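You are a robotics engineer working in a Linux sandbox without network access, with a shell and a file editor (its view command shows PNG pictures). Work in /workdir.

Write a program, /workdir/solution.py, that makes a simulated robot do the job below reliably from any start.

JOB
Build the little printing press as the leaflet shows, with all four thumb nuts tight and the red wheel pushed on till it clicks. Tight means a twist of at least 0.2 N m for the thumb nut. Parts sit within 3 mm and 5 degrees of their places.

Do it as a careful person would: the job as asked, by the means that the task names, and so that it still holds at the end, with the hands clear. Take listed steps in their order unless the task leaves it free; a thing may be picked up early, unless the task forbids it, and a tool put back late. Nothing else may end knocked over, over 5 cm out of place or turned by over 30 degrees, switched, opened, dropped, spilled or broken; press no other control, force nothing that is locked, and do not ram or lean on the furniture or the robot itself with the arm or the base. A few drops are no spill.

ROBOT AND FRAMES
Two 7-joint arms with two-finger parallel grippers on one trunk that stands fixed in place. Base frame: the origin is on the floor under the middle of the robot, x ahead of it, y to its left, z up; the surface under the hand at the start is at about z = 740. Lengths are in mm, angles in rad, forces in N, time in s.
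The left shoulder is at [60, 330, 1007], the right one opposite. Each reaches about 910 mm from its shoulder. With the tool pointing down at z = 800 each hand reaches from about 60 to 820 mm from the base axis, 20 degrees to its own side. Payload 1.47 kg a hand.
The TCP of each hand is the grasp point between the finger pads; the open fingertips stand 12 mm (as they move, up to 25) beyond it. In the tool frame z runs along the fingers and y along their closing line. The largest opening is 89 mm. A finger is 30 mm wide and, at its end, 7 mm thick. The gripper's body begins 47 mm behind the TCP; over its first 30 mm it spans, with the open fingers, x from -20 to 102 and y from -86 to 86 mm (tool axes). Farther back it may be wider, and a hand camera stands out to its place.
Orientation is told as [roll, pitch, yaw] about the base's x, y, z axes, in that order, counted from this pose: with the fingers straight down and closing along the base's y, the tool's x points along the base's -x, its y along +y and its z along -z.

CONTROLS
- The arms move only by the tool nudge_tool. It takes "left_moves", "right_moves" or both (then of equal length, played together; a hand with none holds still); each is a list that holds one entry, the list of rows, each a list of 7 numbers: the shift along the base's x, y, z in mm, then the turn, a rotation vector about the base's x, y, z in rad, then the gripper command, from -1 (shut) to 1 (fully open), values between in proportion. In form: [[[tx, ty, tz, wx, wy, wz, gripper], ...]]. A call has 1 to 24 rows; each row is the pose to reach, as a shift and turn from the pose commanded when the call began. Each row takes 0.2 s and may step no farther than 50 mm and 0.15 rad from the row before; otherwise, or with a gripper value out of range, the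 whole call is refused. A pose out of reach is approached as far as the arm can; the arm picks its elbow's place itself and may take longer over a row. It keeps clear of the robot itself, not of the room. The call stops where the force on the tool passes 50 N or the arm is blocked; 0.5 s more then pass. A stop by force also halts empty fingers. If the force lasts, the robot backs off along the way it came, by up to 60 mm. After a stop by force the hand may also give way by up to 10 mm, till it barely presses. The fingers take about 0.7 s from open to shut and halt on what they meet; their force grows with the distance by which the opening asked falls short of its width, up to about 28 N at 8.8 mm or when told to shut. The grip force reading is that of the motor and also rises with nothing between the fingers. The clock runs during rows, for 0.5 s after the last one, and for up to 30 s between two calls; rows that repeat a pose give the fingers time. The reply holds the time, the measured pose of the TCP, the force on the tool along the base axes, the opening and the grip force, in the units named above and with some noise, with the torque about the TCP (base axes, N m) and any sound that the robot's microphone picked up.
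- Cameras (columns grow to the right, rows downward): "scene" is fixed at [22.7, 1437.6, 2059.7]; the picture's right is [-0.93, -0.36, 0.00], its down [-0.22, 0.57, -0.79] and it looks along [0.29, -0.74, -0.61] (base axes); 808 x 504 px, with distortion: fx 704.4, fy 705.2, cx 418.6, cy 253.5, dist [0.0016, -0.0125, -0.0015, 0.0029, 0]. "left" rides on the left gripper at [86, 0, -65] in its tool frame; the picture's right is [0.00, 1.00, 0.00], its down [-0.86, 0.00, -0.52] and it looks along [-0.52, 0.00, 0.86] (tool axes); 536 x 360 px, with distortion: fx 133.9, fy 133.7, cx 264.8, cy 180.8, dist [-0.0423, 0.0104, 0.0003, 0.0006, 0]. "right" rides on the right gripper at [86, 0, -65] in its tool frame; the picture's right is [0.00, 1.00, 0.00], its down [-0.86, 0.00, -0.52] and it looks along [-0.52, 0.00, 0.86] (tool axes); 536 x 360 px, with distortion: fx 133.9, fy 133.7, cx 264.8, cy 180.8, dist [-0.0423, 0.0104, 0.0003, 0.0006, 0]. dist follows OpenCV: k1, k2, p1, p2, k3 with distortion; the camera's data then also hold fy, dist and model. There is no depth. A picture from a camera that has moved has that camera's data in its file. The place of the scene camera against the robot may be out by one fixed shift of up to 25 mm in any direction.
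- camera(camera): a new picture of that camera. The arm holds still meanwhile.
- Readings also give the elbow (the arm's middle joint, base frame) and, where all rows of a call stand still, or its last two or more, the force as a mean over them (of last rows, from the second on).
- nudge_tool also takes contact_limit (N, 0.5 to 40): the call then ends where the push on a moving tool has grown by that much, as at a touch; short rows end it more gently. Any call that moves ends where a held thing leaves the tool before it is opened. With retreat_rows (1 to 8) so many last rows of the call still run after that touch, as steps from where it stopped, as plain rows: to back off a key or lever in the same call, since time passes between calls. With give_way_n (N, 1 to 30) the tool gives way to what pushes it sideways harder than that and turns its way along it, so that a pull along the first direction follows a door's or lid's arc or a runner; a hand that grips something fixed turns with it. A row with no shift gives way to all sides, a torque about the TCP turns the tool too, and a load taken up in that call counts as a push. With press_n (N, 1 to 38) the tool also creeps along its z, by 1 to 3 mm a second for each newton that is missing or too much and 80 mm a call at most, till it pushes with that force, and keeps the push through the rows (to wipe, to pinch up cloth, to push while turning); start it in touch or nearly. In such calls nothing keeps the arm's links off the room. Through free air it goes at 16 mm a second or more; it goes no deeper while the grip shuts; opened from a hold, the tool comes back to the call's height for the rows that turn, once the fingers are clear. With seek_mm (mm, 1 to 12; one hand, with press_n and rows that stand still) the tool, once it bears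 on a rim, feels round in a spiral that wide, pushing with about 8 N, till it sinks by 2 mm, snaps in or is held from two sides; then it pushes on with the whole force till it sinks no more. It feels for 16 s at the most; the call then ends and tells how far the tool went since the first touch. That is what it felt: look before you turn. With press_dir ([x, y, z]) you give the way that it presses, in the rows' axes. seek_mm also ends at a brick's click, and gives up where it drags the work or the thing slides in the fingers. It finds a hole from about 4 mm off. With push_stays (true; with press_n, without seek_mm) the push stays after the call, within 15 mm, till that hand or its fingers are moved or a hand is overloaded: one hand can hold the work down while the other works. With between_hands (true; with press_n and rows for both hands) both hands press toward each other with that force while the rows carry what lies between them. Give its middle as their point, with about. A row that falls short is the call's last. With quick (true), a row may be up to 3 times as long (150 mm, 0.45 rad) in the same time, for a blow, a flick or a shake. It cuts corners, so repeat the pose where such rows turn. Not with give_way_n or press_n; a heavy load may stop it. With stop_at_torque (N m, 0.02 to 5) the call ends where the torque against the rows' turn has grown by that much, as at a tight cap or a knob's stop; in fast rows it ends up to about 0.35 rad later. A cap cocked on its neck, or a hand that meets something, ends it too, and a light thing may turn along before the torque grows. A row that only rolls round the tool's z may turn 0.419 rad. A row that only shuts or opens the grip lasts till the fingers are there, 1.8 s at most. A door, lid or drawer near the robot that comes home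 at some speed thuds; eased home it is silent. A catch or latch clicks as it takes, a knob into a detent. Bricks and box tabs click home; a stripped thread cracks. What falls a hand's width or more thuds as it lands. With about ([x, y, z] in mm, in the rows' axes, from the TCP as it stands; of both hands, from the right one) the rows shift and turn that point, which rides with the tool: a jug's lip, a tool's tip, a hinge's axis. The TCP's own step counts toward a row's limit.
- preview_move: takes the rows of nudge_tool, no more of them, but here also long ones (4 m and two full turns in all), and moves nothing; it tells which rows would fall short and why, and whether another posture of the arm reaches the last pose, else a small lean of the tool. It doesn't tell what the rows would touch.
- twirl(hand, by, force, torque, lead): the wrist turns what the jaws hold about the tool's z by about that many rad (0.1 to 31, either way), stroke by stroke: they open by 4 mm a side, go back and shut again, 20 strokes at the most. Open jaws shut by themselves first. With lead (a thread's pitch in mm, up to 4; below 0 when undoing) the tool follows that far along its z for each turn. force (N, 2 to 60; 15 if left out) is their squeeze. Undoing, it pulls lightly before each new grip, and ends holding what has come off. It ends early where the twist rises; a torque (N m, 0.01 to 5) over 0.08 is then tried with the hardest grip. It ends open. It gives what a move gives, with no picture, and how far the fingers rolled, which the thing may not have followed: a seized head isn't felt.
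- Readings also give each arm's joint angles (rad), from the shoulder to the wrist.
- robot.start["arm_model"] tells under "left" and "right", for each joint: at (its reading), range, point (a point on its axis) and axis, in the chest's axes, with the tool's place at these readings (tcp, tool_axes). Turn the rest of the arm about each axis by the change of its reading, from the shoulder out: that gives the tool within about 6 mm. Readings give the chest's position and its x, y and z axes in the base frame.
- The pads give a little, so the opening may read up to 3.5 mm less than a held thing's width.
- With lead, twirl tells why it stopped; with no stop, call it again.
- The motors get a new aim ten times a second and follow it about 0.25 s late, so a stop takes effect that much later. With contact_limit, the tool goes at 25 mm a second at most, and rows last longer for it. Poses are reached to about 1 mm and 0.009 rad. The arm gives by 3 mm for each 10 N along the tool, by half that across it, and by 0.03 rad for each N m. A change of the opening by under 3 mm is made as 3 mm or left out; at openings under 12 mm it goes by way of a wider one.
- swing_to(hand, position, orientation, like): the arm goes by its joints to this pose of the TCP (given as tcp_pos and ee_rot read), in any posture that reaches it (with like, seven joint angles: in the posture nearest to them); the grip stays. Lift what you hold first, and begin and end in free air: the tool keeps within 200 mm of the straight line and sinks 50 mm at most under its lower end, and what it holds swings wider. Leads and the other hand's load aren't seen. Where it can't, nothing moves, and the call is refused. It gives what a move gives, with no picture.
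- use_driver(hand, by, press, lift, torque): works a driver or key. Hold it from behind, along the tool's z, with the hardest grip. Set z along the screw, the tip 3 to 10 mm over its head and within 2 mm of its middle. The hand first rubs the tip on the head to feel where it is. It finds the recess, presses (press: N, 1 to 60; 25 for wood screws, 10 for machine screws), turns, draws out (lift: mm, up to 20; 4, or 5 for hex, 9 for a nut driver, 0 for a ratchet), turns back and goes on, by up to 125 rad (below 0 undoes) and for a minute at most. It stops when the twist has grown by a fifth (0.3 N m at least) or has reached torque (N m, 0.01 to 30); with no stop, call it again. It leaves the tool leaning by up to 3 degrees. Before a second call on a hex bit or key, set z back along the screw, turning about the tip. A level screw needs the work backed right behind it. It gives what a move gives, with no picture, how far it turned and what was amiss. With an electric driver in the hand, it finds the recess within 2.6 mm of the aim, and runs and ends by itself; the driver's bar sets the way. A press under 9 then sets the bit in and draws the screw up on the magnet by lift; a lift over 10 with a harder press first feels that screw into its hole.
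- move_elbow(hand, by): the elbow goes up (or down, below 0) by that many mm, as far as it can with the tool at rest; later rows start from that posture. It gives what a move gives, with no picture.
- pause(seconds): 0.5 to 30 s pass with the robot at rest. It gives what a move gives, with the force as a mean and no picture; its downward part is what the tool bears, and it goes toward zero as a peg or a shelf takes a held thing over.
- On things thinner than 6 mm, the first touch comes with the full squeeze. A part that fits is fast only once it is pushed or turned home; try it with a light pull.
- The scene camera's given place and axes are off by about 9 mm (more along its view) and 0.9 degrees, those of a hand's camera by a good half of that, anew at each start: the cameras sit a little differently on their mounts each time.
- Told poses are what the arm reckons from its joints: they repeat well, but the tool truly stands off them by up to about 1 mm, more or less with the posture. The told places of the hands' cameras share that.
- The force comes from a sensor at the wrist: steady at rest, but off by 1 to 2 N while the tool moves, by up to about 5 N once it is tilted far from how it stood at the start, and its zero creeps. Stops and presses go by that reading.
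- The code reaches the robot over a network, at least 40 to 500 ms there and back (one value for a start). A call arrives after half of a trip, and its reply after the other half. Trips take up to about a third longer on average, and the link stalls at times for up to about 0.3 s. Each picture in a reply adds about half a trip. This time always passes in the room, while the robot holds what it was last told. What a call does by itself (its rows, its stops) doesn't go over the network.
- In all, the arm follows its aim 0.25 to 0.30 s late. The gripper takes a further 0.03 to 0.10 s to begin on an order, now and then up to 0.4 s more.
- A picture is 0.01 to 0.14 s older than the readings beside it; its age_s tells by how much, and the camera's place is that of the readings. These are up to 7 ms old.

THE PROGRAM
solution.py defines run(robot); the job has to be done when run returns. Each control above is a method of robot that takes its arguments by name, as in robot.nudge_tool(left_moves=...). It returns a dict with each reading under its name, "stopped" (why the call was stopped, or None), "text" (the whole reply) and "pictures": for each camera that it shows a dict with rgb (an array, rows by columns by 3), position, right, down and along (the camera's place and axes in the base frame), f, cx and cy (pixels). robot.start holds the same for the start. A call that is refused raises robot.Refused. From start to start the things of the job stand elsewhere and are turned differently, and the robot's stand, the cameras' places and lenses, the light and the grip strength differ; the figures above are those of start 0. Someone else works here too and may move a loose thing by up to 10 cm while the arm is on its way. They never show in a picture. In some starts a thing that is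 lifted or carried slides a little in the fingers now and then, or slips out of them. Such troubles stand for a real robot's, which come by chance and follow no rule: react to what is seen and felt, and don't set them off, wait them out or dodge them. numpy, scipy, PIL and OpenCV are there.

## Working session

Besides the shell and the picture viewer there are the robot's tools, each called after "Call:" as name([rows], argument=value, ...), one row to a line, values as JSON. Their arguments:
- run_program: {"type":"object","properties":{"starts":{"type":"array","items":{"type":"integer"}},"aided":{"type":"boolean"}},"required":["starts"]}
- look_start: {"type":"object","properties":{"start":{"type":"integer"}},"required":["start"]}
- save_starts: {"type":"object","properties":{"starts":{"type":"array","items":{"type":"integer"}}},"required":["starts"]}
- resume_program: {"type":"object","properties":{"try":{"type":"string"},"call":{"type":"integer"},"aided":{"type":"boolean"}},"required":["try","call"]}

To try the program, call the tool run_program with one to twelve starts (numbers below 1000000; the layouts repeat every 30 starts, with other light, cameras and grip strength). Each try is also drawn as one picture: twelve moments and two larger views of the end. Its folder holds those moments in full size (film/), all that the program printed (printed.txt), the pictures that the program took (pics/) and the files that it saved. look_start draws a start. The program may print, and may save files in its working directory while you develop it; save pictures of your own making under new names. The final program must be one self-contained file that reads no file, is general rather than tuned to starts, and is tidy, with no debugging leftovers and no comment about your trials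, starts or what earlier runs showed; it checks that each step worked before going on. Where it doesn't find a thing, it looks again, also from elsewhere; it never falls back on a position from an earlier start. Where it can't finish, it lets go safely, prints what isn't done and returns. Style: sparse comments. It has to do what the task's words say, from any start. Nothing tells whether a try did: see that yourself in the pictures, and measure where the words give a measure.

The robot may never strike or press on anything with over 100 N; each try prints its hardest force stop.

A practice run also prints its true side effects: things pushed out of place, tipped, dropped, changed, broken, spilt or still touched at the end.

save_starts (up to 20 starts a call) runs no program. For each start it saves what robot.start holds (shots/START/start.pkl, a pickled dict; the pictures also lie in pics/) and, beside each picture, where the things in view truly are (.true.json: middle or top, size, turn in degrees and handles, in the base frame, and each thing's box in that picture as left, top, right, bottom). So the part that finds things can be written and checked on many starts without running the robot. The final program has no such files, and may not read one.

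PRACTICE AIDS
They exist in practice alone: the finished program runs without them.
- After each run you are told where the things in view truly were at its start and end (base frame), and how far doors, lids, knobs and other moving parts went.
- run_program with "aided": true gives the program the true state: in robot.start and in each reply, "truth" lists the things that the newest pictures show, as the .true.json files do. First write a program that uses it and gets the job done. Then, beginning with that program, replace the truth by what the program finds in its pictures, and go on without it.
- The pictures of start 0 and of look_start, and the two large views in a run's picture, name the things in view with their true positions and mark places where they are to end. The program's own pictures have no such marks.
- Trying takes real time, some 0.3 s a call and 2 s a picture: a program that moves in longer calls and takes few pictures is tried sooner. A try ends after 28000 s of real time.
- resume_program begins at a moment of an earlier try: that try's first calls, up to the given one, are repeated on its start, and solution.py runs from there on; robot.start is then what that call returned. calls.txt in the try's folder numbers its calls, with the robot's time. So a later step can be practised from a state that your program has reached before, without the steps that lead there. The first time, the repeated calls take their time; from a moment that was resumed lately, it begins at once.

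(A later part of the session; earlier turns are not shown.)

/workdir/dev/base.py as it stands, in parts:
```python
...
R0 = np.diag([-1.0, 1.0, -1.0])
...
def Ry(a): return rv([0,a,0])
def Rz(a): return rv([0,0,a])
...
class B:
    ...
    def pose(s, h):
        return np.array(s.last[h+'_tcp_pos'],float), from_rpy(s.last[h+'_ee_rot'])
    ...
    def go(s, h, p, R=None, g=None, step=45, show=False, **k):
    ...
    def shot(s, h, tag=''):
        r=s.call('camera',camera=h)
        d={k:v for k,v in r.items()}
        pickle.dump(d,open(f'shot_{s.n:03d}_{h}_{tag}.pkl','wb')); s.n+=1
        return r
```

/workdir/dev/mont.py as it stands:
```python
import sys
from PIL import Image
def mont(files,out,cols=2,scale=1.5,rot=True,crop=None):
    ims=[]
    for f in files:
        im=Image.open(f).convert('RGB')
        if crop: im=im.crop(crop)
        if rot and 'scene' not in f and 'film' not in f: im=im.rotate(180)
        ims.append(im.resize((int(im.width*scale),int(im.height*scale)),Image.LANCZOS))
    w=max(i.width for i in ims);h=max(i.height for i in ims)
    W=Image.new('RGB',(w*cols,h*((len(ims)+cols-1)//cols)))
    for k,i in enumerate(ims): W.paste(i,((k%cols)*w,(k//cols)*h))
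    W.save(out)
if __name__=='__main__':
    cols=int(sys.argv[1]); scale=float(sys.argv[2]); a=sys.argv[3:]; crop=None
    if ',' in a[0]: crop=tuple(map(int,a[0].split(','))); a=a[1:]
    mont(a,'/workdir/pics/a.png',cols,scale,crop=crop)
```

View /workdir/pics/a.png

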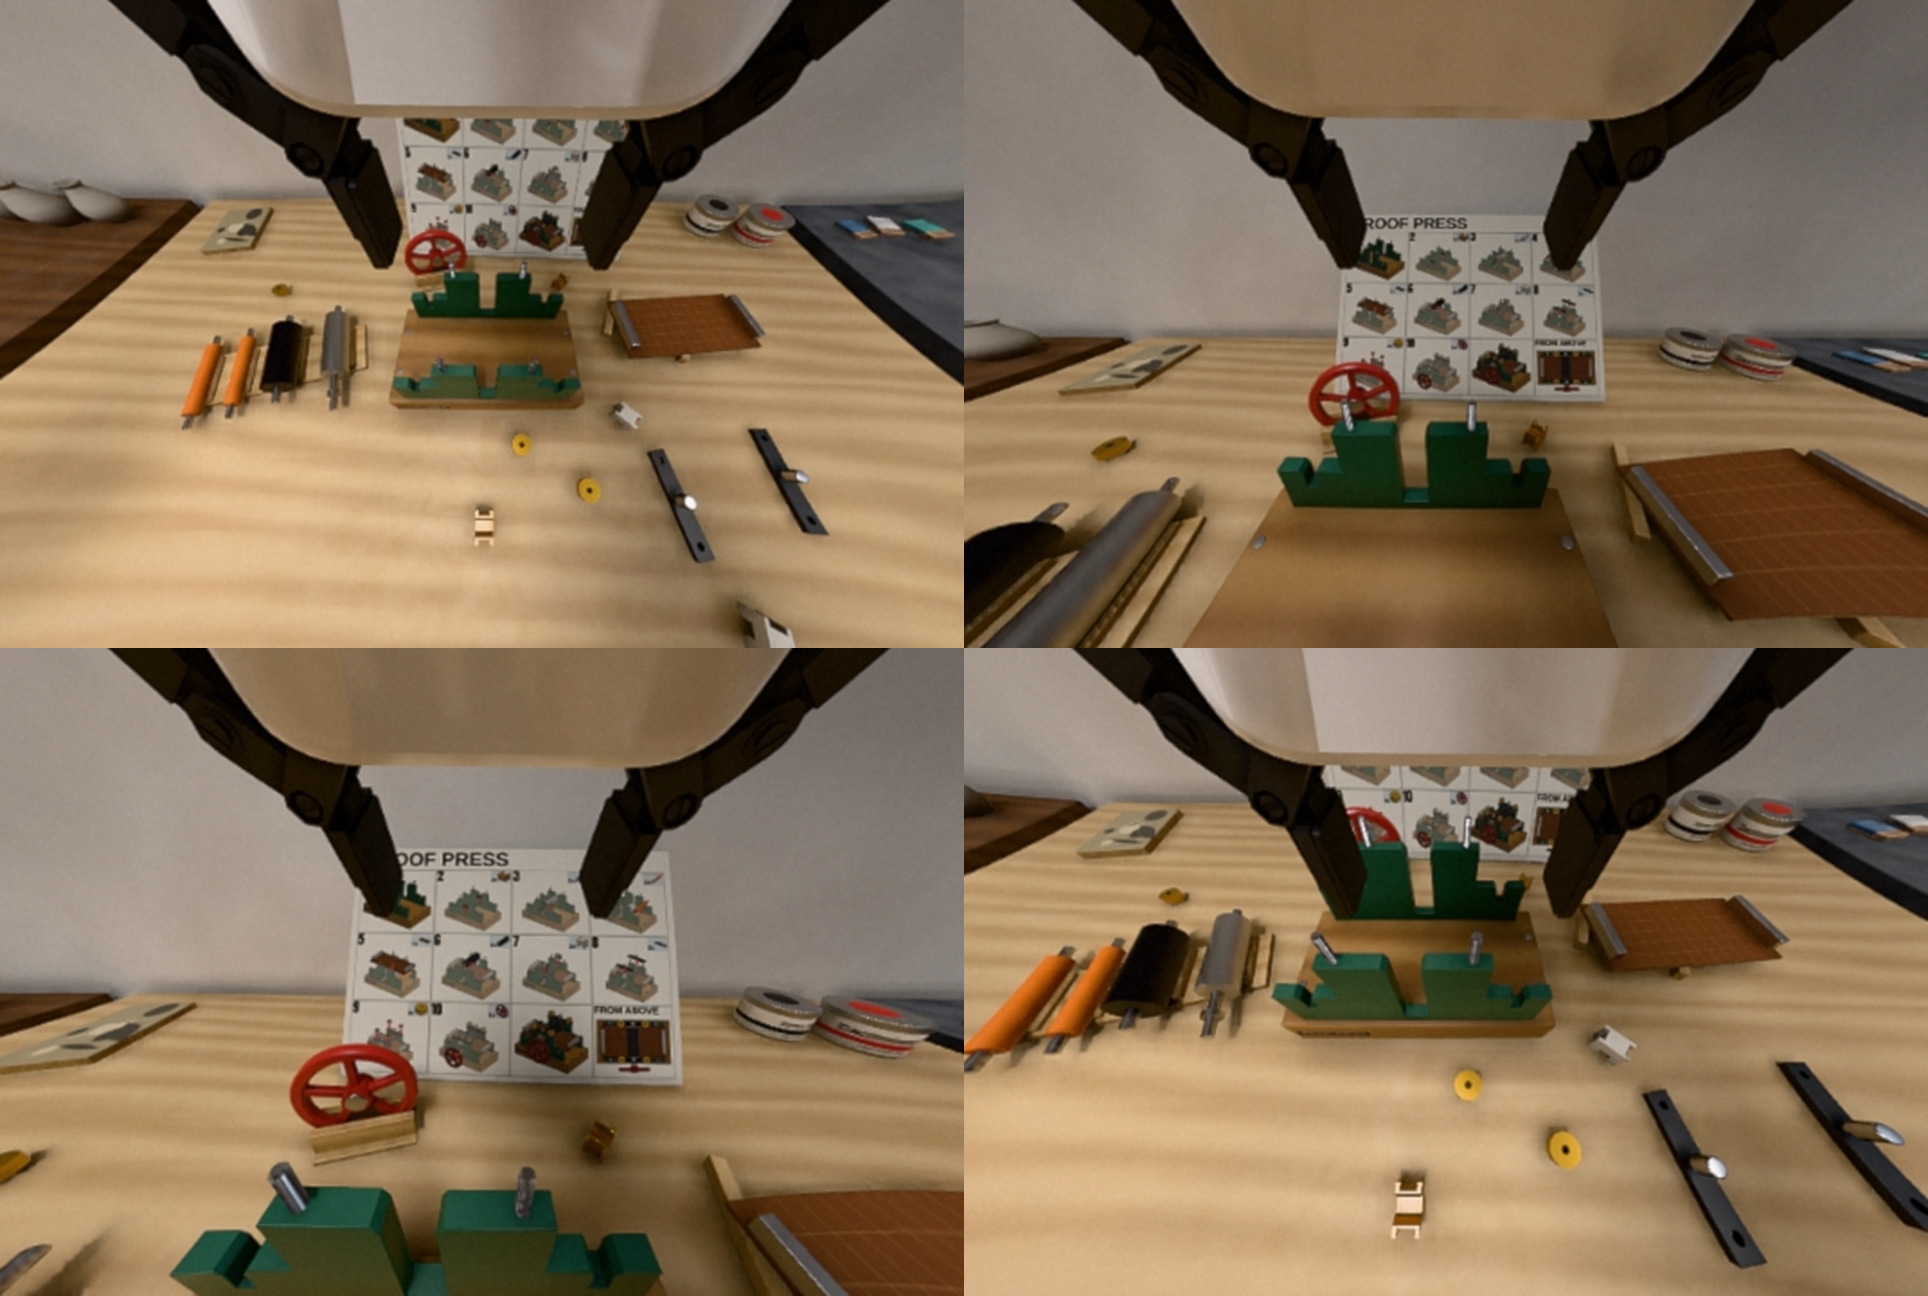

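```bash
cd /workdir; cat > dev/geo.py <<'EOF'
import numpy as np, cv2, json
from PIL import Image
class Cam:
    def __init__(s,d):
        if isinstance(d,str):
            f=d; d=json.load(open(f.replace('.png','.json'))); d['rgb']=np.array(Image.open(f).convert('RGB'))
        s.d=d; s.rgb=d.get('rgb')
        s.p=np.array(d['position'],float); R=np.array([d['right'],d['down'],d['along']],float)
        u,_,v=np.linalg.svd(R); s.R=u@v
        s.K=np.array([[d['f'],0,d['cx']],[0,d.get('fy',d['f']),d['cy']],[0,0,1]]); s.D=np.array(d.get('dist',[0]*5),float)
    def proj(s,P):
        P=np.atleast_2d(np.array(P,float)); q=(P-s.p)@s.R.T
        x=q[:,0]/q[:,2]; y=q[:,1]/q[:,2]; r2=x*x+y*y; k1,k2,p1,p2,k3=s.D
        f=1+k1*r2+k2*r2**2+k3*r2**3
        xd=x*f+2*p1*x*y+p2*(r2+2*x*x); yd=y*f+p1*(r2+2*y*y)+2*p2*x*y
        return np.stack([xd*s.K[0,0]+s.K[0,2],yd*s.K[1,1]+s.K[1,2]],1)
    def ray(s,uv):
        uv=np.atleast_2d(np.array(uv,float))
        n=cv2.undistortPointsIter(uv[:,None,:],s.K,s.D,None,None,(3,50,1e-9))[:,0]
        d=np.c_[n,np.ones(len(n))]@s.R
        return d/np.linalg.norm(d,axis=1)[:,None]
    def onz(s,uv,z):
        d=s.ray(uv); return s.p+d*((z-s.p[2])/d[:,2])[:,None]
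def tri(obs):
    A=np.zeros((3,3));b=np.zeros(3)
    for c,uv in obs:
        d=c.ray(uv)[0];M=np.eye(3)-np.outer(d,d);A+=M;b+=M@c.p
    return np.linalg.solve(A,b)
def ortho(c,o,ex,ey,w,h,res):
    xs=(np.arange(int(w/res))+.5)*res-w/2; ys=(np.arange(int(h/res))+.5)*res-h/2
    X,Y=np.meshgrid(xs,ys); P=np.array(o)+X.reshape(-1,1)*np.array(ex)+Y.reshape(-1,1)*np.array(ey)
    uv=c.proj(P).astype(np.float32); uv[((P-c.p)@c.R[2])<1]=-10
    uv=uv.reshape(*X.shape,2)
    return cv2.remap(c.rgb,uv[...,0],uv[...,1],cv2.INTER_CUBIC)
EOF
cd dev; python3 -c "
from geo import *
a=Cam('../runs/004_start0/pics/006_right.png');b=Cam('../runs/004_start0/pics/008_right.png')
f=lambda x,y,ox,oy:(535-(x-ox)/1.8,359-(y-oy)/1.8)
print(tri([(a,f(1597,215,964,0)),(b,f(668,852,0,648))]))
print(tri([(a,f(1604,401,964,0)),(b,f(683,1083,0,648))]))
print(tri([(a,f(1338,340,964,0)),(b,f(348,1003,0,648))]))
print(tri([(a,f(1472,403,964,0)),(b,f(526,1170,0,648))]))
print(tri([(a,f(1347,405,964,0)),(b,f(280,1168,0,648))]))
print(a.p,b.p)
"
```

```text
[1052.01119161 -391.87042698 1000.01124423]
[ 874.3173249  -368.18563798  738.84326909]
[946.16682625  59.48840516 808.56952548]
[ 718.61892237 -144.19255594  883.49012197]
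[715.82954441 -58.61510818 886.01168323]
[ 592.7 -129.7 1002. ] [ 671.2 -130.   984.8]
```

```bash
cd /workdir; cat > dev/e1.py <<'EOF'
def run(robot):
    b=B(robot)
    b.go('left',[400,350,1050],R0)
    b.go('right',[600,-200,1080],R0)
    o=np.array([874,-368,739.]); u=np.array([178,-24,261.]); u/=np.linalg.norm(u)
    e=np.array([946,59.5,808.6])-o; e-=u*(e@u); e/=np.linalg.norm(e); n=np.cross(u,e)
    if n[0]>0:n=-n
    print(e,u,n)
    b.go('right',[800,-200,1080],Ry(-0.9)@R0)
    for s,pitch in ((300,-0.9),(215,-0.85),(110,-0.3)):
        for t in ((55,165,275,385) if s!=215 else (385,275,165,55)):
            if s==110 and t>330: continue
            p=o+u*s+e*t+n*(38 if s>150 else 45)
            b.go('right',p,Ry(pitch)@R0)
            b.shot('right','l')
    b.go('right',[750,-200,1080])
EOF
cat dev/base.py dev/e1.py > solution.py
```

```text
(no output)
```

Call:
run_program(starts=[0])

```text
start 0: the program ran to its end; ended at 24 s after 26 calls; force stops 0; side effects: none; picture: runs/005_start0/film.png
truly, at the start (base frame, mm): bronze bearing middle [452.0, -98.0, 750.0], turned 0.0 degrees; white bearing middle [373.0, -361.0, 753.0], turned -21.0 degrees; black bridge middle [473.0, -328.0, 753.0], turned -170.0 degrees; bronze bearing middle [805.0, -234.0, 750.0], turned -43.0 degrees; white bearing middle [567.0, -285.0, 753.0], turned 48.0 degrees; black bridge middle [497.0, -472.0, 753.0], turned -180.0 degrees; drive roller middle [652.0, 123.0, 766.0], turned -74.0 degrees; dark top roller middle [645.0, 199.0, 768.0], turned -74.0 degrees; orange guide roller middle [626.0, 263.0, 757.0], turned -74.0 degrees; orange guide roller middle [613.0, 311.0, 757.0], turned -74.0 degrees; brown press bed middle [711.0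, -419.0, 767.0], turned -85.0 degrees; thumb nut middle [485.0, -220.0, 747.0], turned 1.0 degrees; thumb nut middle [533.0, -144.0, 747.0], turned 125.0 degrees; thumb nut middle [781.0, 279.0, 747.0], turned -135.0 degrees; red hand wheel middle [816.0, -12.0, 798.0], turned -76.0 degrees
truly, at the end (base frame, mm): bronze bearing middle [452.0, -98.0, 750.0], turned 0.0 degrees; white bearing middle [373.0, -361.0, 753.0], turned -21.0 degrees; black bridge middle [473.0, -328.0, 753.0], turned -170.0 degrees; bronze bearing middle [805.0, -234.0, 750.0], turned -43.0 degrees; white bearing middle [567.0, -285.0, 753.0], turned 48.0 degrees; black bridge middle [497.0, -472.0, 753.0], turned -180.0 degrees; drive roller middle [652.0, 123.0, 766.0], turned -74.0 degrees; dark top roller middle [645.0, 199.0, 768.0], turned -74.0 degrees; orange guide roller middle [626.0, 263.0, 757.0], turned -74.0 degrees; orange guide roller middle [613.0, 311.0, 757.0], turned -74.0 degrees; brown press bed middle [711.0, -419.0, 767.0], turned -85.0 degrees; thumb nut middle [485.0, -220.0, 747.0], turned 1.0 degrees; thumb nut middle [533.0, -144.0, 747.0], turned 125.0 degrees; thumb nut middle [781.0, 279.0, 747.0], turned -135.0 degrees; red hand wheel middle [816.0, -12.0, 798.0], turned -76.0 degrees; leaflet middle [972.0, -158.0, 873.0], turned -92.0 degrees
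[0.08120147 0.9960397  0.03621108] [ 0.56181618 -0.0757505   0.82378665] [-0.82326721  0.04654872  0.56574227]
```

```bash
cd /workdir/dev; python3 -c "
from geo import *
import glob
fs=sorted(glob.glob('../runs/005_start0/pics/*_right.png'))[1:]
o=np.array([874,-368,739.]);e=np.array([0.08120147,0.9960397,0.03621108]);u=np.array([0.56181618,-0.0757505,0.82378665])
W=np.zeros((3*450,4*500,3),np.uint8);k=0
for r,s in enumerate((245,150,55)):
    for t in ((55,165,275,385) if r!=1 else (385,275,165,55)):
        if r==2 and t>330: continue
        im=ortho(Cam(fs[k]),o+u*s+e*t,-e,-u,125,112.5,0.25);k+=1
        c=3-(t-55)//110
        W[r*450:r*450+450,c*500:c*500+500]=im
Image.fromarray(W).save('../pics/a.png')
"
```

```text
(no output)
```

View /workdir/pics/a.png

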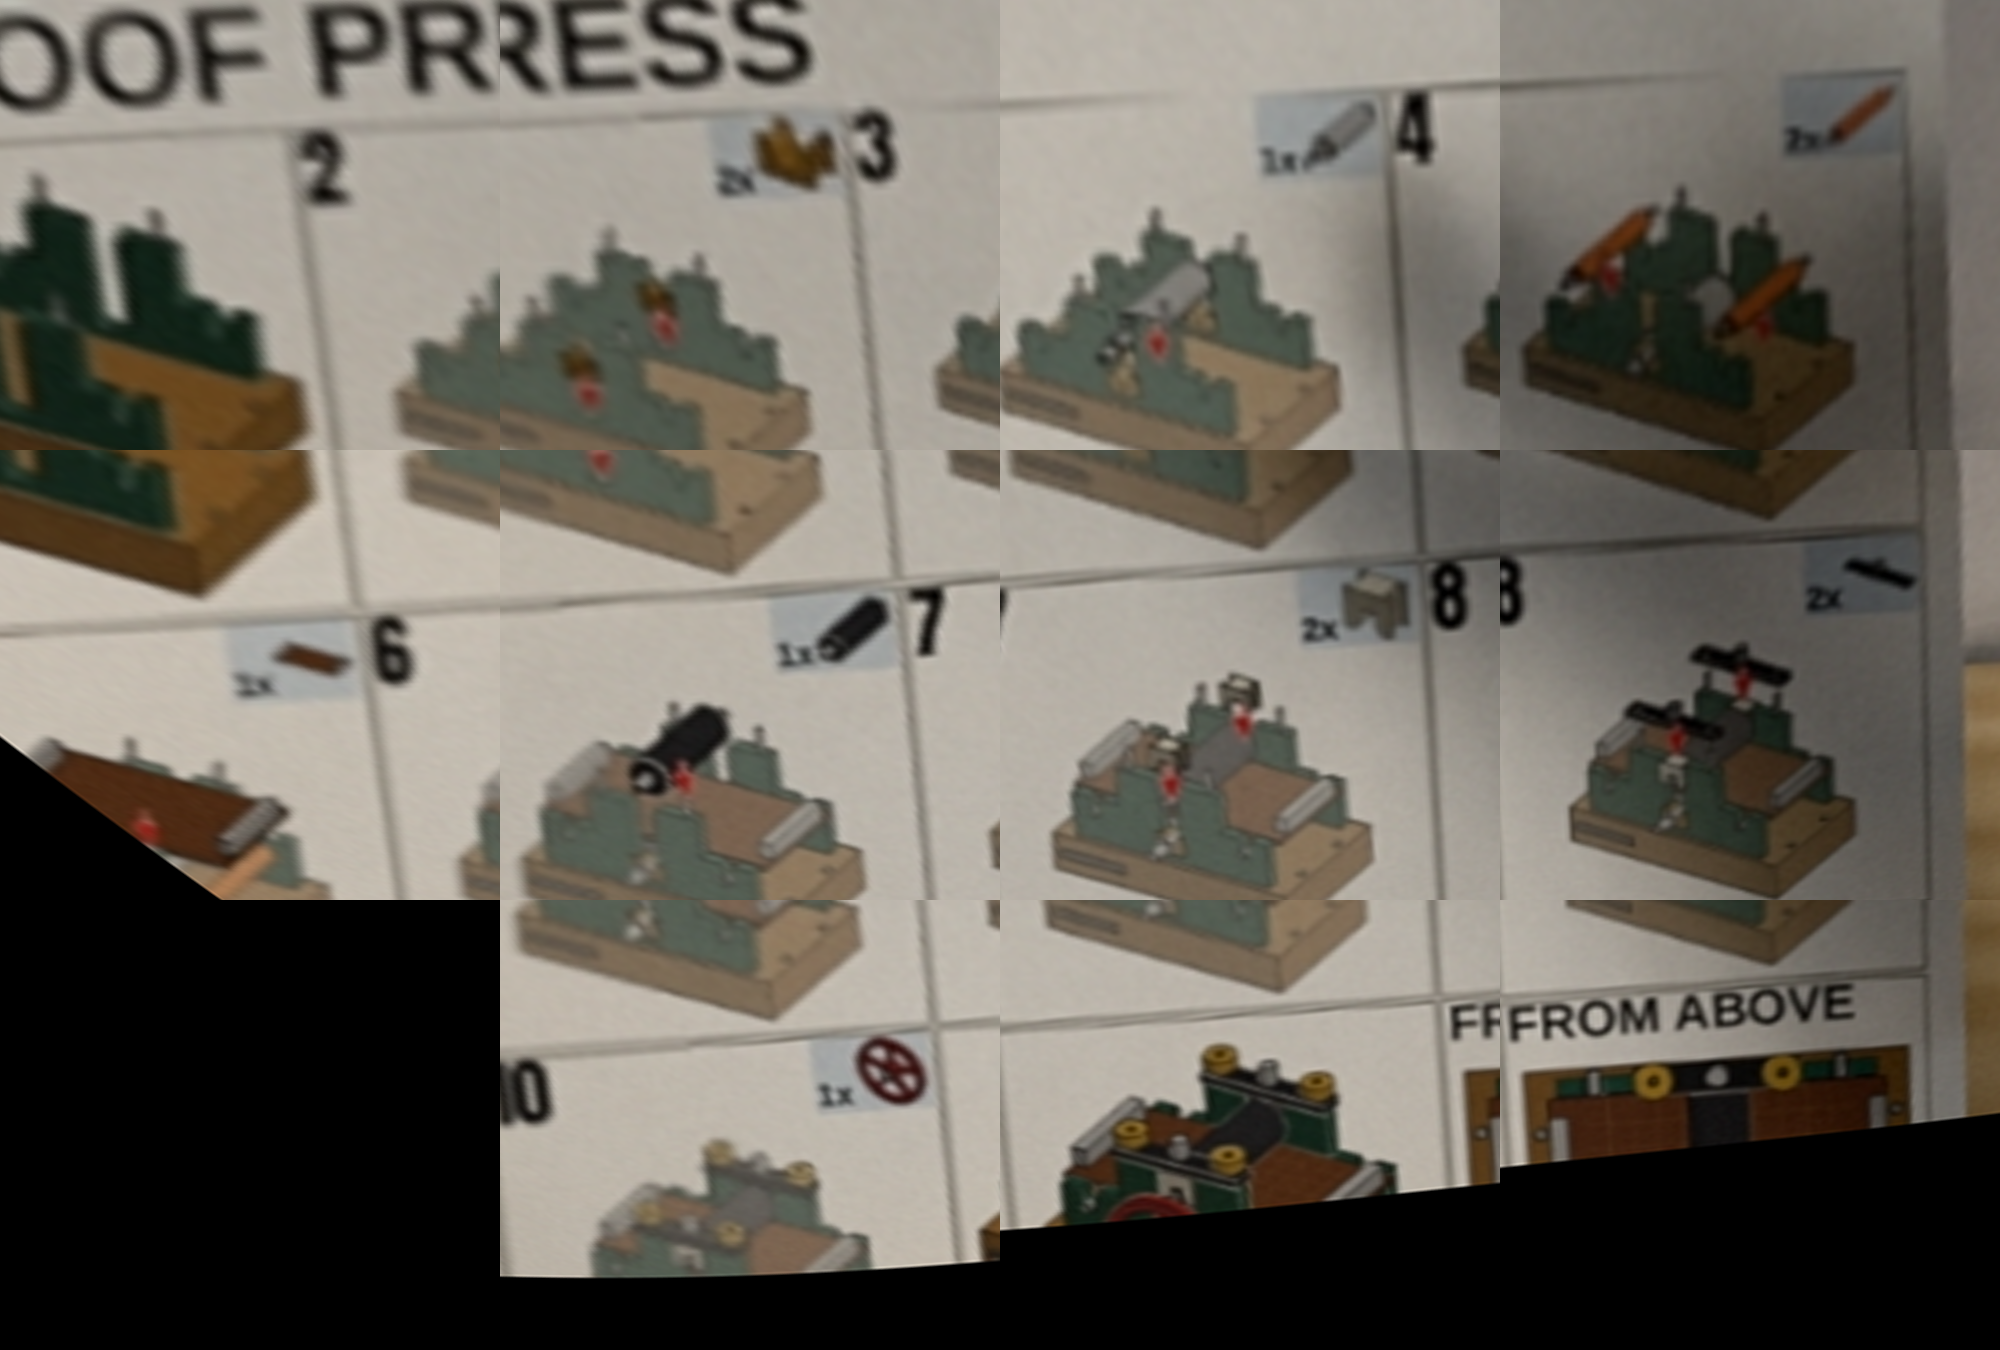

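```bash
cd /workdir/dev; ls ../runs/005_start0/pics/*_right.png; python3 -c "
from geo import *
import glob
fs=sorted(glob.glob('../runs/005_start0/pics/*_right.png'))[1:]
o=np.array([874,-368,739.]);e=np.array([0.08120147,0.9960397,0.03621108]);u=np.array([0.56181618,-0.0757505,0.82378665])
ims=[ortho(Cam(fs[k]),o+u*55+e*t,-e,-u,170,130,0.25) for k,t in ((-1,300),(-2,170),(-3,70))]
Image.fromarray(np.hstack(ims)).save('../pics/a.png')
"
```

```text
../runs/005_start0/pics/000_right.png
../runs/005_start0/pics/006_right.png
../runs/005_start0/pics/008_right.png
../runs/005_start0/pics/011_right.png
../runs/005_start0/pics/013_right.png
../runs/005_start0/pics/015_right.png
../runs/005_start0/pics/017_right.png
../runs/005_start0/pics/019_right.png
../runs/005_start0/pics/022_right.png
../runs/005_start0/pics/024_right.png
../runs/005_start0/pics/026_right.png
../runs/005_start0/pics/028_right.png
```

View /workdir/pics/a.png

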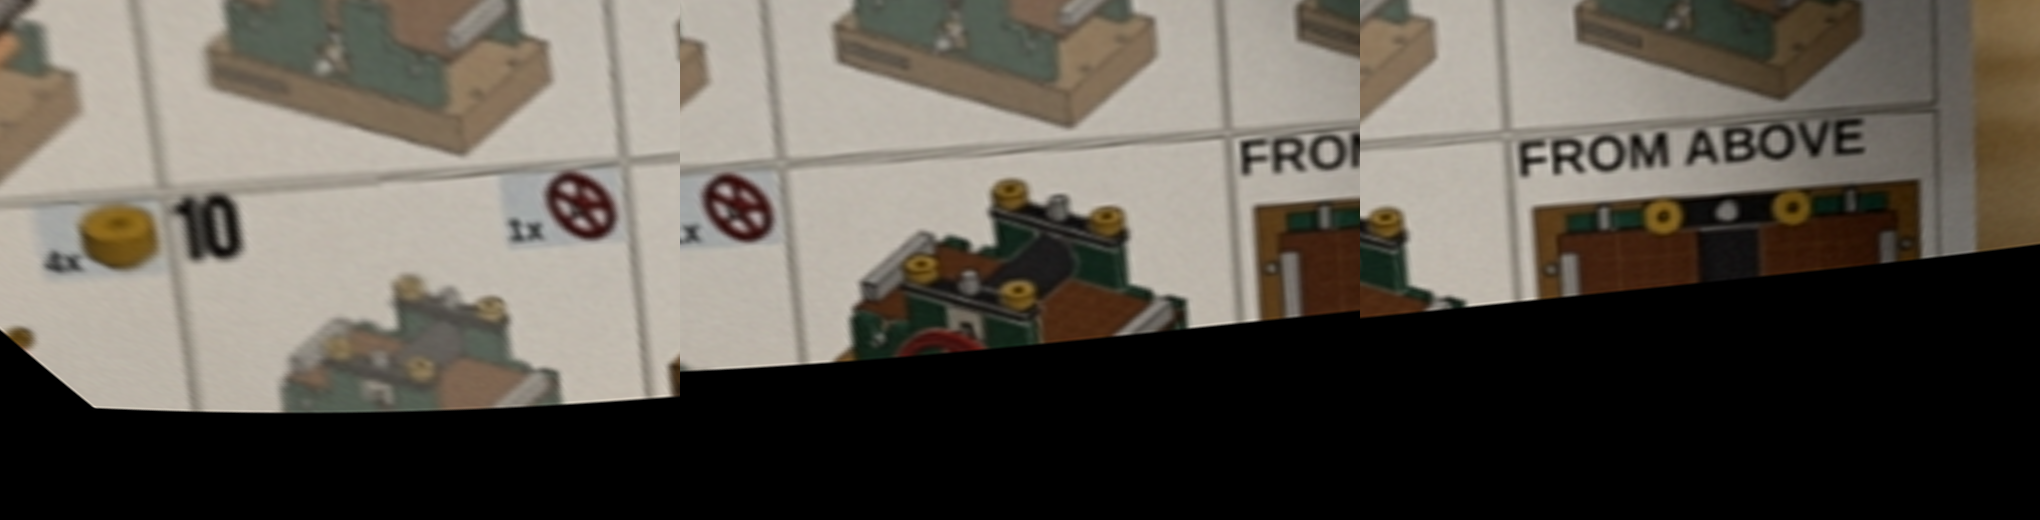

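```bash
cd /workdir/runs/005_start0; for f in pics/0{06,08,11,13,15,17,19,22,24,26,28}_right.json; do cut -c1-150 $f; echo; done; cat printed.txt | cut -c1-200 | head -30; cat calls.txt | tr '\n' ';'; cd /workdir; python3 dev/mont.py 2 1.8 runs/005_start0/pics/{022,024,026,028}_right.png
```

```text
{"position": [831.5, -284.8, 1009.1], "right": [0.0004, 1.0, -0.0006], "down": [0.1244, 0.0006, 0.9922], "along": [0.9922, -0.0004, -0.1244], "f": 133

{"position": [831.6, -284.9, 1009.0], "right": [0.0004, 1.0, -0.0005], "down": [0.1245, 0.0005, 0.9922], "along": [0.9922, -0.0004, -0.1245], "f": 133

{"position": [831.9, -283.3, 1006.3], "right": [0.0005, 1.0, -0.0003], "down": [0.1251, 0.0002, 0.9921], "along": [0.9921, -0.0004, -0.1251], "f": 133

{"position": [831.9, -279.9, 1005.9], "right": [0.0005, 1.0, -0.0004], "down": [0.1248, 0.0004, 0.9922], "along": [0.9922, -0.0006, -0.1248], "f": 133

{"position": [831.6, -269.9, 1002.5], "right": [0.0005, 1.0, -0.0002], "down": [0.1254, 0.0002, 0.9921], "along": [0.9921, -0.0005, -0.1254], "f": 133

{"position": [831.7, -266.2, 999.7], "right": [0.0003, 1.0, -0.0004], "down": [0.1244, 0.0003, 0.9923], "along": [0.9923, -0.0003, -0.1244], "f": 133.

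{"position": [832.0, -263.6, 996.0], "right": [-0.0, 1.0, -0.0009], "down": [0.1273, 0.0008, 0.9918], "along": [0.9918, -0.0001, -0.1273], "f": 133.9,

{"position": [833.4, -271.0, 986.8], "right": [0.0004, 1.0, -0.003], "down": [0.1325, 0.003, 0.9912], "along": [0.9912, -0.0007, -0.1325], "f": 133.9,

{"position": [824.9, -277.9, 973.9], "right": [-0.0007, 1.0, 0.002], "down": [0.2062, -0.0018, 0.9785], "along": [0.9786, 0.0011, -0.2062], "f": 133.9

{"position": [823.3, -276.4, 971.6], "right": [-0.0007, 1.0, -0.001], "down": [0.216, 0.0011, 0.9764], "along": [0.9764, 0.0004, -0.216], "f": 133.9, 

{"position": [820.8, -270.6, 969.7], "right": [-0.0005, 1.0, 0.0005], "down": [0.2339, -0.0003, 0.9723], "along": [0.9723, 0.0007, -0.2339], "f": 133.

[0.08120147 0.9960397  0.03621108] [ 0.56181618 -0.0757505   0.82378665] [-0.82326721  0.04654872  0.56574227]
1 1.7 s nudge_tool;2 3.7 s nudge_tool;3 6.0 s nudge_tool;4 8.5 s nudge_tool;5 8.6 s camera;6 9.8 s nudge_tool;7 9.9 s camera;8 11.8 s nudge_tool;9 12.0 s camera;10 13.0 s nudge_tool;11 13.2 s camera;12 14.2 s nudge_tool;13 14.4 s camera;14 15.4 s nudge_tool;15 15.5 s camera;16 16.7 s nudge_tool;17 16.9 s camera;18 17.9 s nudge_tool;19 18.1 s camera;20 19.2 s nudge_tool;21 19.4 s camera;22 20.4 s nudge_tool;23 20.5 s camera;24 21.6 s nudge_tool;25 21.7 s camera;26 24.0 s nudge_tool;
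```

View /workdir/pics/a.png

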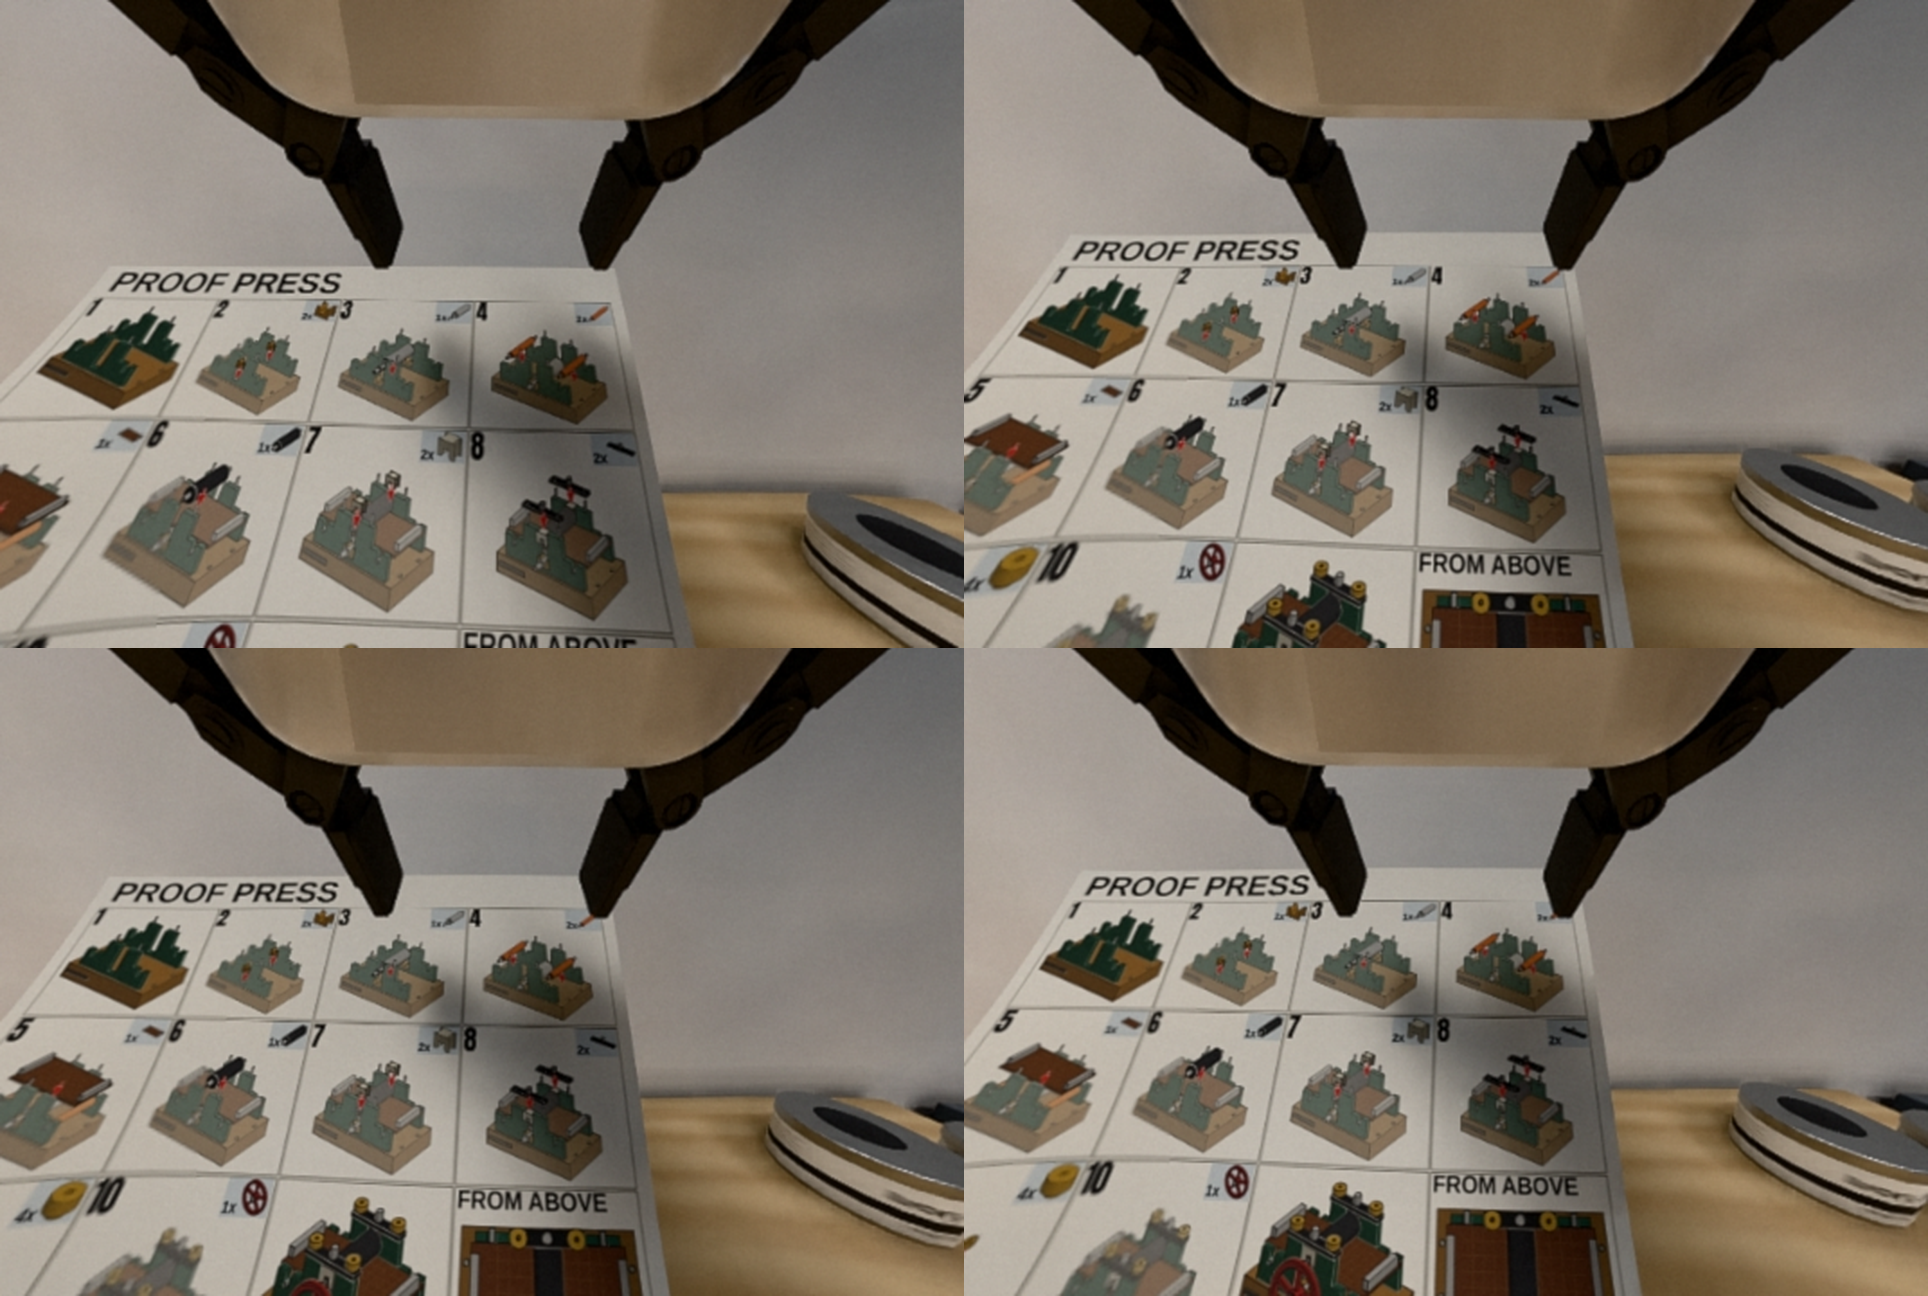

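```bash
cd /workdir; cat > dev/e1.py <<'EOF'
def look(b,h,target,yaw,tilt,dist,off=0.45,tag=''):
    # camera sees target at 'off' rad from its axis (away from the gripper), tool tilted forward by tilt
    R=Rz(yaw)@Ry(-tilt)@R0
    a=np.arctan2(0.52,0.86)-off
    d=R@np.array([-np.sin(a),0,np.cos(a)])
    cam=np.array(target,float)-d*dist
    p=cam-R@np.array([86,0,-65.])
    r=b.go(h,p,R)
    q,_=b.pose(h)
    if np.linalg.norm(q-p)>3: print('SHORT',tag,p,q,r['text'].split('\n')[-3:])
    b.shot(h,tag)
def up(b,h,z=960):
    p,R=b.pose(h); b.go(h,[p[0],p[1],max(z,p[2])])
def run(robot):
    b=B(robot); D=np.radians
    b.go('left',[400,400,1050],R0)
    h='right'
    # frame
    b.go(h,[560,-105,1000],R0)
    b.go(h,[530,-105,900],R0)
    look(b,h,[598,-105,830],0,0.35,135,0.0,'f1')
    look(b,h,[598,-105,810],-0.3,0.35,135,0.0,'f2')
    up(b,h)
    b.go(h,[600,-105,990],Rz(D(-90))@R0); b.shot(h,'f3')
    b.go(h,[598,-150,915],Rz(D(-90))@R0); b.shot(h,'f4')
    b.go(h,[598,-190,915],Rz(D(-90))@R0); b.shot(h,'f5')
    b.go(h,[655,-190,915],Rz(D(-90))@R0); b.shot(h,'f6')
    b.go(h,[690,-190,915],Rz(D(-90))@R0); b.shot(h,'f7')
    b.go(h,[560,-105,930],Rz(D(-180))@R0); b.shot(h,'f8')
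    b.go(h,[620,-105,930],Rz(D(-180))@R0); b.shot(h,'f9')
    b.go(h,[450,-100,930],Rz(D(-90))@R0)
    for name,c,y0 in (('bz',[452,-98,750],0),('wh',[373,-361,753],-21),('br',[473,-328,753],10),('nut',[485,-220,747],0)):
        up(b,h,850)
        b.go(h,[c[0],c[1],850],Rz(D(y0-90))@R0)
        for dy,off,dist in ((-90,0.54,100),(-90,-0.15,125),(-45,-0.15,125),(0,-0.15,125),(0,0.54,100)):
            if name=='br' : dist+=15
            if off<0: 
                R=Rz(D(y0+dy))@R0
                b.go(h,[c[0],c[1],790 if name!='br' else 800],R)
                b.go(h,np.array([c[0],c[1],775. if name!='br' else 790])+R[:,0]*25,R); b.shot(h,name)
            else: look(b,h,c,D(y0+dy),0,dist,off,name)
    up(b,h)
    b.go(h,[700,-419,900],R0); b.shot(h,'bed')
    b.go(h,[711,-340,830],Rz(D(-5))@R0); b.shot(h,'bed')
    b.go(h,[711,-400,830],Rz(D(-85))@R0); b.shot(h,'bed')
    b.go(h,[640,-419,800],Rz(D(0))@R0); b.shot(h,'bed')
    up(b,h)
    b.go(h,[400,-400,1000],R0)
    h='left'
    b.go(h,[620,200,900],Rz(D(16))@R0); b.shot(h,'rol')
    b.go(h,[650,125,830],Rz(D(16))@R0); b.shot(h,'rol')
    b.go(h,[620,115,815],Rz(D(106))@R0); b.shot(h,'rol')
    b.go(h,[590,160,815],Rz(D(106))@R0); b.shot(h,'rol')
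    b.go(h,[570,260,815],Rz(D(106))@R0); b.shot(h,'rol')
    b.go(h,[630,300,815],Rz(D(106))@R0); b.shot(h,'rol')
    b.go(h,[620,370,815],Rz(D(106))@R0); b.shot(h,'rol')
    b.go(h,[520,120,815],Rz(D(16))@R0)
    b.go(h,[545,95,785],Rz(D(16))@Ry(-0.1)@R0); b.shot(h,'rol')
    up(b,h)
    b.go(h,[700,50,950],Rz(D(0))@Ry(-0.5)@R0); b.shot(h,'wheel')
    b.go(h,[780,20,900],Rz(D(0))@Ry(-0.5)@R0); b.shot(h,'wheel')
    b.go(h,[770,50,890],Rz(D(-40))@Ry(-0.6)@R0); b.shot(h,'wheel')
    up(b,h)
EOF
cat dev/base.py dev/e1.py > solution.py
```

```text
(no output)
```

Call:
run_program(starts=[0])

```text
start 0: the program ran to its end; ended at 142 s after 119 calls; force stops 2, the hardest at 54 N; side effects: none; picture: runs/006_start0/film.png
truly, at the start (base frame, mm): bronze bearing middle [452.0, -98.0, 750.0], turned 0.0 degrees; white bearing middle [373.0, -361.0, 753.0], turned -21.0 degrees; black bridge middle [473.0, -328.0, 753.0], turned -170.0 degrees; bronze bearing middle [805.0, -234.0, 750.0], turned -43.0 degrees; white bearing middle [567.0, -285.0, 753.0], turned 48.0 degrees; black bridge middle [497.0, -472.0, 753.0], turned -180.0 degrees; drive roller middle [652.0, 123.0, 766.0], turned -74.0 degrees; dark top roller middle [645.0, 199.0, 768.0], turned -74.0 degrees; orange guide roller middle [626.0, 263.0, 757.0], turned -74.0 degrees; orange guide roller middle [613.0, 311.0, 757.0], turned -74.0 degrees; brown press bed middle [711.0, -419.0, 767.0], turned -85.0 degrees; thumb nut middle [485.0, -220.0, 747.0], turned 1.0 degrees; thumb nut middle [533.0, -144.0, 747.0], turned 125.0 degrees; thumb nut middle [781.0, 279.0, 747.0], turned -135.0 degrees; red hand wheel middle [816.0, -12.0, 798.0], turned -76.0 degrees
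truly, at the end (base frame, mm): bronze bearing middle [452.0, -98.0, 750.0], turned 0.0 degrees; white bearing middle [373.0, -361.0, 753.0], turned -21.0 degrees; black bridge middle [473.0, -328.0, 753.0], turned -170.0 degrees; bronze bearing middle [805.0, -234.0, 750.0], turned -43.0 degrees; white bearing middle [567.0, -285.0, 753.0], turned 48.0 degrees; black bridge middle [497.0, -472.0, 753.0], turned -180.0 degrees; drive roller middle [652.0, 123.0, 766.0], turned -74.0 degrees; dark top roller middle [645.0, 199.0, 768.0], turned -74.0 degrees; orange guide roller middle [626.0, 263.0, 757.0], turned -74.0 degrees; orange guide roller middle [613.0, 311.0, 757.0], turned -74.0 degrees; brown press bed middle [711.0, -419.0, 767.0], turned -85.0 degrees; thumb nut middle [747.0, -139.0, 747.0], turned 8.0 degrees; thumb nut middle [492.0, -145.0, 747.0], turned -2.0 degrees; thumb nut middle [533.0, -144.0, 747.0], turned 125.0 degrees; thumb nut middle [781.0, 279.0, 747.0], turned -135.0 degrees; red hand wheel middle [816.0, -12.0, 798.0], turned -76.0 degrees
175]
chest position: [-0.0, 0.1, 1006.9]
chest axes: [[1.0, 0.0, 0.0001], [0.0, 1.0, 0.0], [-0.0001, 0.0, 1.0]]
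stops so far: 1, the hardest at 50 N
stopped in row 3 (right hand): the force on the tool passed its limit at 50 N (the readings are from after the stop); the commanded pose is now the measured one [] 1.39
SHORT f1 [ 595.84484987 -105.          882.99794304] [ 571.3 -100.4  885.7] ['chest axes: [[1.0, 0.0, 0.0001], [0.0, 1.0, 0.0], [-0.0001, 0.0, 1.0]]', 'stops so far: 1, the hardest at 50 N', 'stopped in row 3 (right hand): the force on the tool passed its limit at 50 N (the readings are from after the stop); the commanded pose is now the measured one']
nudge_tool {} -> time_s: 10.1
left_tcp_pos: [400.2, 399.9, 1049.9]
left_ee_rot: [0.0, 0.0, 0.0]
left_force: [0.5, 0.3, 0.1]
left_ft_torque: [-0.04, 0.05, 0.0]
left_finger_gap: 88.7
left_gripper_force: 0.2
left_joint angles: [0.735, -0.637, -0.7, 2.213, -0.396, 1.452, -2.951]
left_elbow: [-22.0, 449.9, 1267.1]
right_tcp_pos: [573.0, -71.8, 866.2]
right_ee_rot: [0.026, -0.342, -0.21]
right_force: [-5.1, -1.9, 5.2]
right_ft_torque: [0.14, -0.06, 0.12]
right_finger_gap: 86.0
right_gripper_force: 0.0
right_joint angles: [1.374, 0.48, -0.904, 2.051, 0.3, 0.527, -2.599]
right_elbow: [132.9, -176.8, 1252.1]
right joints allow a turn about the tool's z of: [6.109, -0.873]
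chest position: [0.3, 0.3, 1006.9]
chest axes: [[1.0, -0.0001, -0.0001], [0.0001, 1.0, -0.0003], [0.0001, 0.0003, 1.0]]
stops so far: 2, the hardest at 54 N
stopped in row 3 (right hand): the force on the tool passed its limit at 54 N (the readings are from after the stop); the commanded pose is now the measured one [] 1.09
SHORT f2 [ 595.94110644 -104.36310959  862.99794304] [573.  -71.8 866.2] ['chest axes: [[1.0, -0.0001, -0.0001], [0.0001, 1.0, -0.0003], [0.0001, 0.0003, 1.0]]', 'stops so far: 2, the hardest at 54 N', 'stopped in row 3 (right hand): the force on the tool passed its limit at 54 N (the readings are from after the stop); the commanded pose is now the measured one']
SHORT bz [537.61675531 -98.         784.99926561] [531.  -97.2 782.2] ['chest position: [-0.3, -0.0, 1006.9]', 'chest axes: [[1.0, 0.0, 0.0004], [0.0, 1.0, 0.0001], [-0.0004, -0.0001, 1.0]]', 'stops so far: 2, the hardest at 54 N']
SHORT nut [ 570.61675531 -220.          781.99926561] [ 563.9 -218.6  779.2] ['chest position: [-0.2, 0.1, 1006.9]', 'chest axes: [[1.0, 0.0, 0.0004], [0.0, 1.0, 0.0], [-0.0004, 0.0, 1.0]]', 'stops so far: 2, the hardest at 54 N']
```

```bash
cd /workdir; cat > dev/shots.py <<'EOF'
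import glob,pickle,sys
from geo import *
def load(run):
    out=[]
    for f in sorted(glob.glob(f'/workdir/runs/{run}*/shot_*.pkl')):
        d=pickle.load(open(f,'rb')); c=Cam(list(d['pictures'].values())[0]); c.name=f.split('shot_')[1][:-4]; c.reply=d; out.append(c)
    return out
def sheet(ims,cols,out='/workdir/pics/a.png'):
    h=max(i.shape[0] for i in ims);w=max(i.shape[1] for i in ims)
    W=np.zeros((h*((len(ims)+cols-1)//cols),w*cols,3),np.uint8)
    for k,i in enumerate(ims): W[(k//cols)*h:(k//cols)*h+i.shape[0],(k%cols)*w:(k%cols)*w+i.shape[1]]=i
    Image.fromarray(W).save(out)
def virt(c,target,size,n=400,gamma=1):
    t=np.array(target,float); d=t-c.p; d/=np.linalg.norm(d)
    ex=-c.R[0]-d*(-c.R[0]@d); ex/=np.linalg.norm(ex); ey=np.cross(d,ex)
    im=ortho(c,t,ex,ey,size,size,size/n)
    return (255*(im/255.)**gamma).astype(np.uint8)
EOF
cd dev; python3 -c "
from shots import *
S=load('006')
print([(i,s.name) for i,s in enumerate(S)])
T={'bz':([452,-98,750],55),'wh':([373,-361,753],55),'br':([473,-328,753],130),'nut':([492,-145,747],50)}
ims=[virt(s,*T[s.name.split('_')[2]],n=360,gamma=0.7) for s in S if s.name.split('_')[2] in T]
sheet(ims,5)
"
```

```text
[(0, '000_right_f1'), (1, '001_right_f2'), (2, '002_right_f3'), (3, '003_right_f4'), (4, '004_right_f5'), (5, '005_right_f6'), (6, '006_right_f7'), (7, '007_right_f8'), (8, '008_right_f9'), (9, '009_right_bz'), (10, '010_right_bz'), (11, '011_right_bz'), (12, '012_right_bz'), (13, '013_right_bz'), (14, '014_right_wh'), (15, '015_right_wh'), (16, '016_right_wh'), (17, '017_right_wh'), (18, '018_right_wh'), (19, '019_right_br'), (20, '020_right_br'), (21, '021_right_br'), (22, '022_right_br'), (23, '023_right_br'), (24, '024_right_nut'), (25, '025_right_nut'), (26, '026_right_nut'), (27, '027_right_nut'),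 (28, '028_right_nut'), (29, '029_right_bed'), (30, '030_right_bed'), (31, '031_right_bed'), (32, '032_right_bed'), (33, '033_left_rol'), (34, '034_left_rol'), (35, '035_left_rol'), (36, '036_left_rol'), (37, '037_left_rol'), (38, '038_left_rol'), (39, '039_left_rol'), (40, '040_left_rol'), (41, '041_left_wheel'), (42, '042_left_wheel'), (43, '043_left_wheel')]
```

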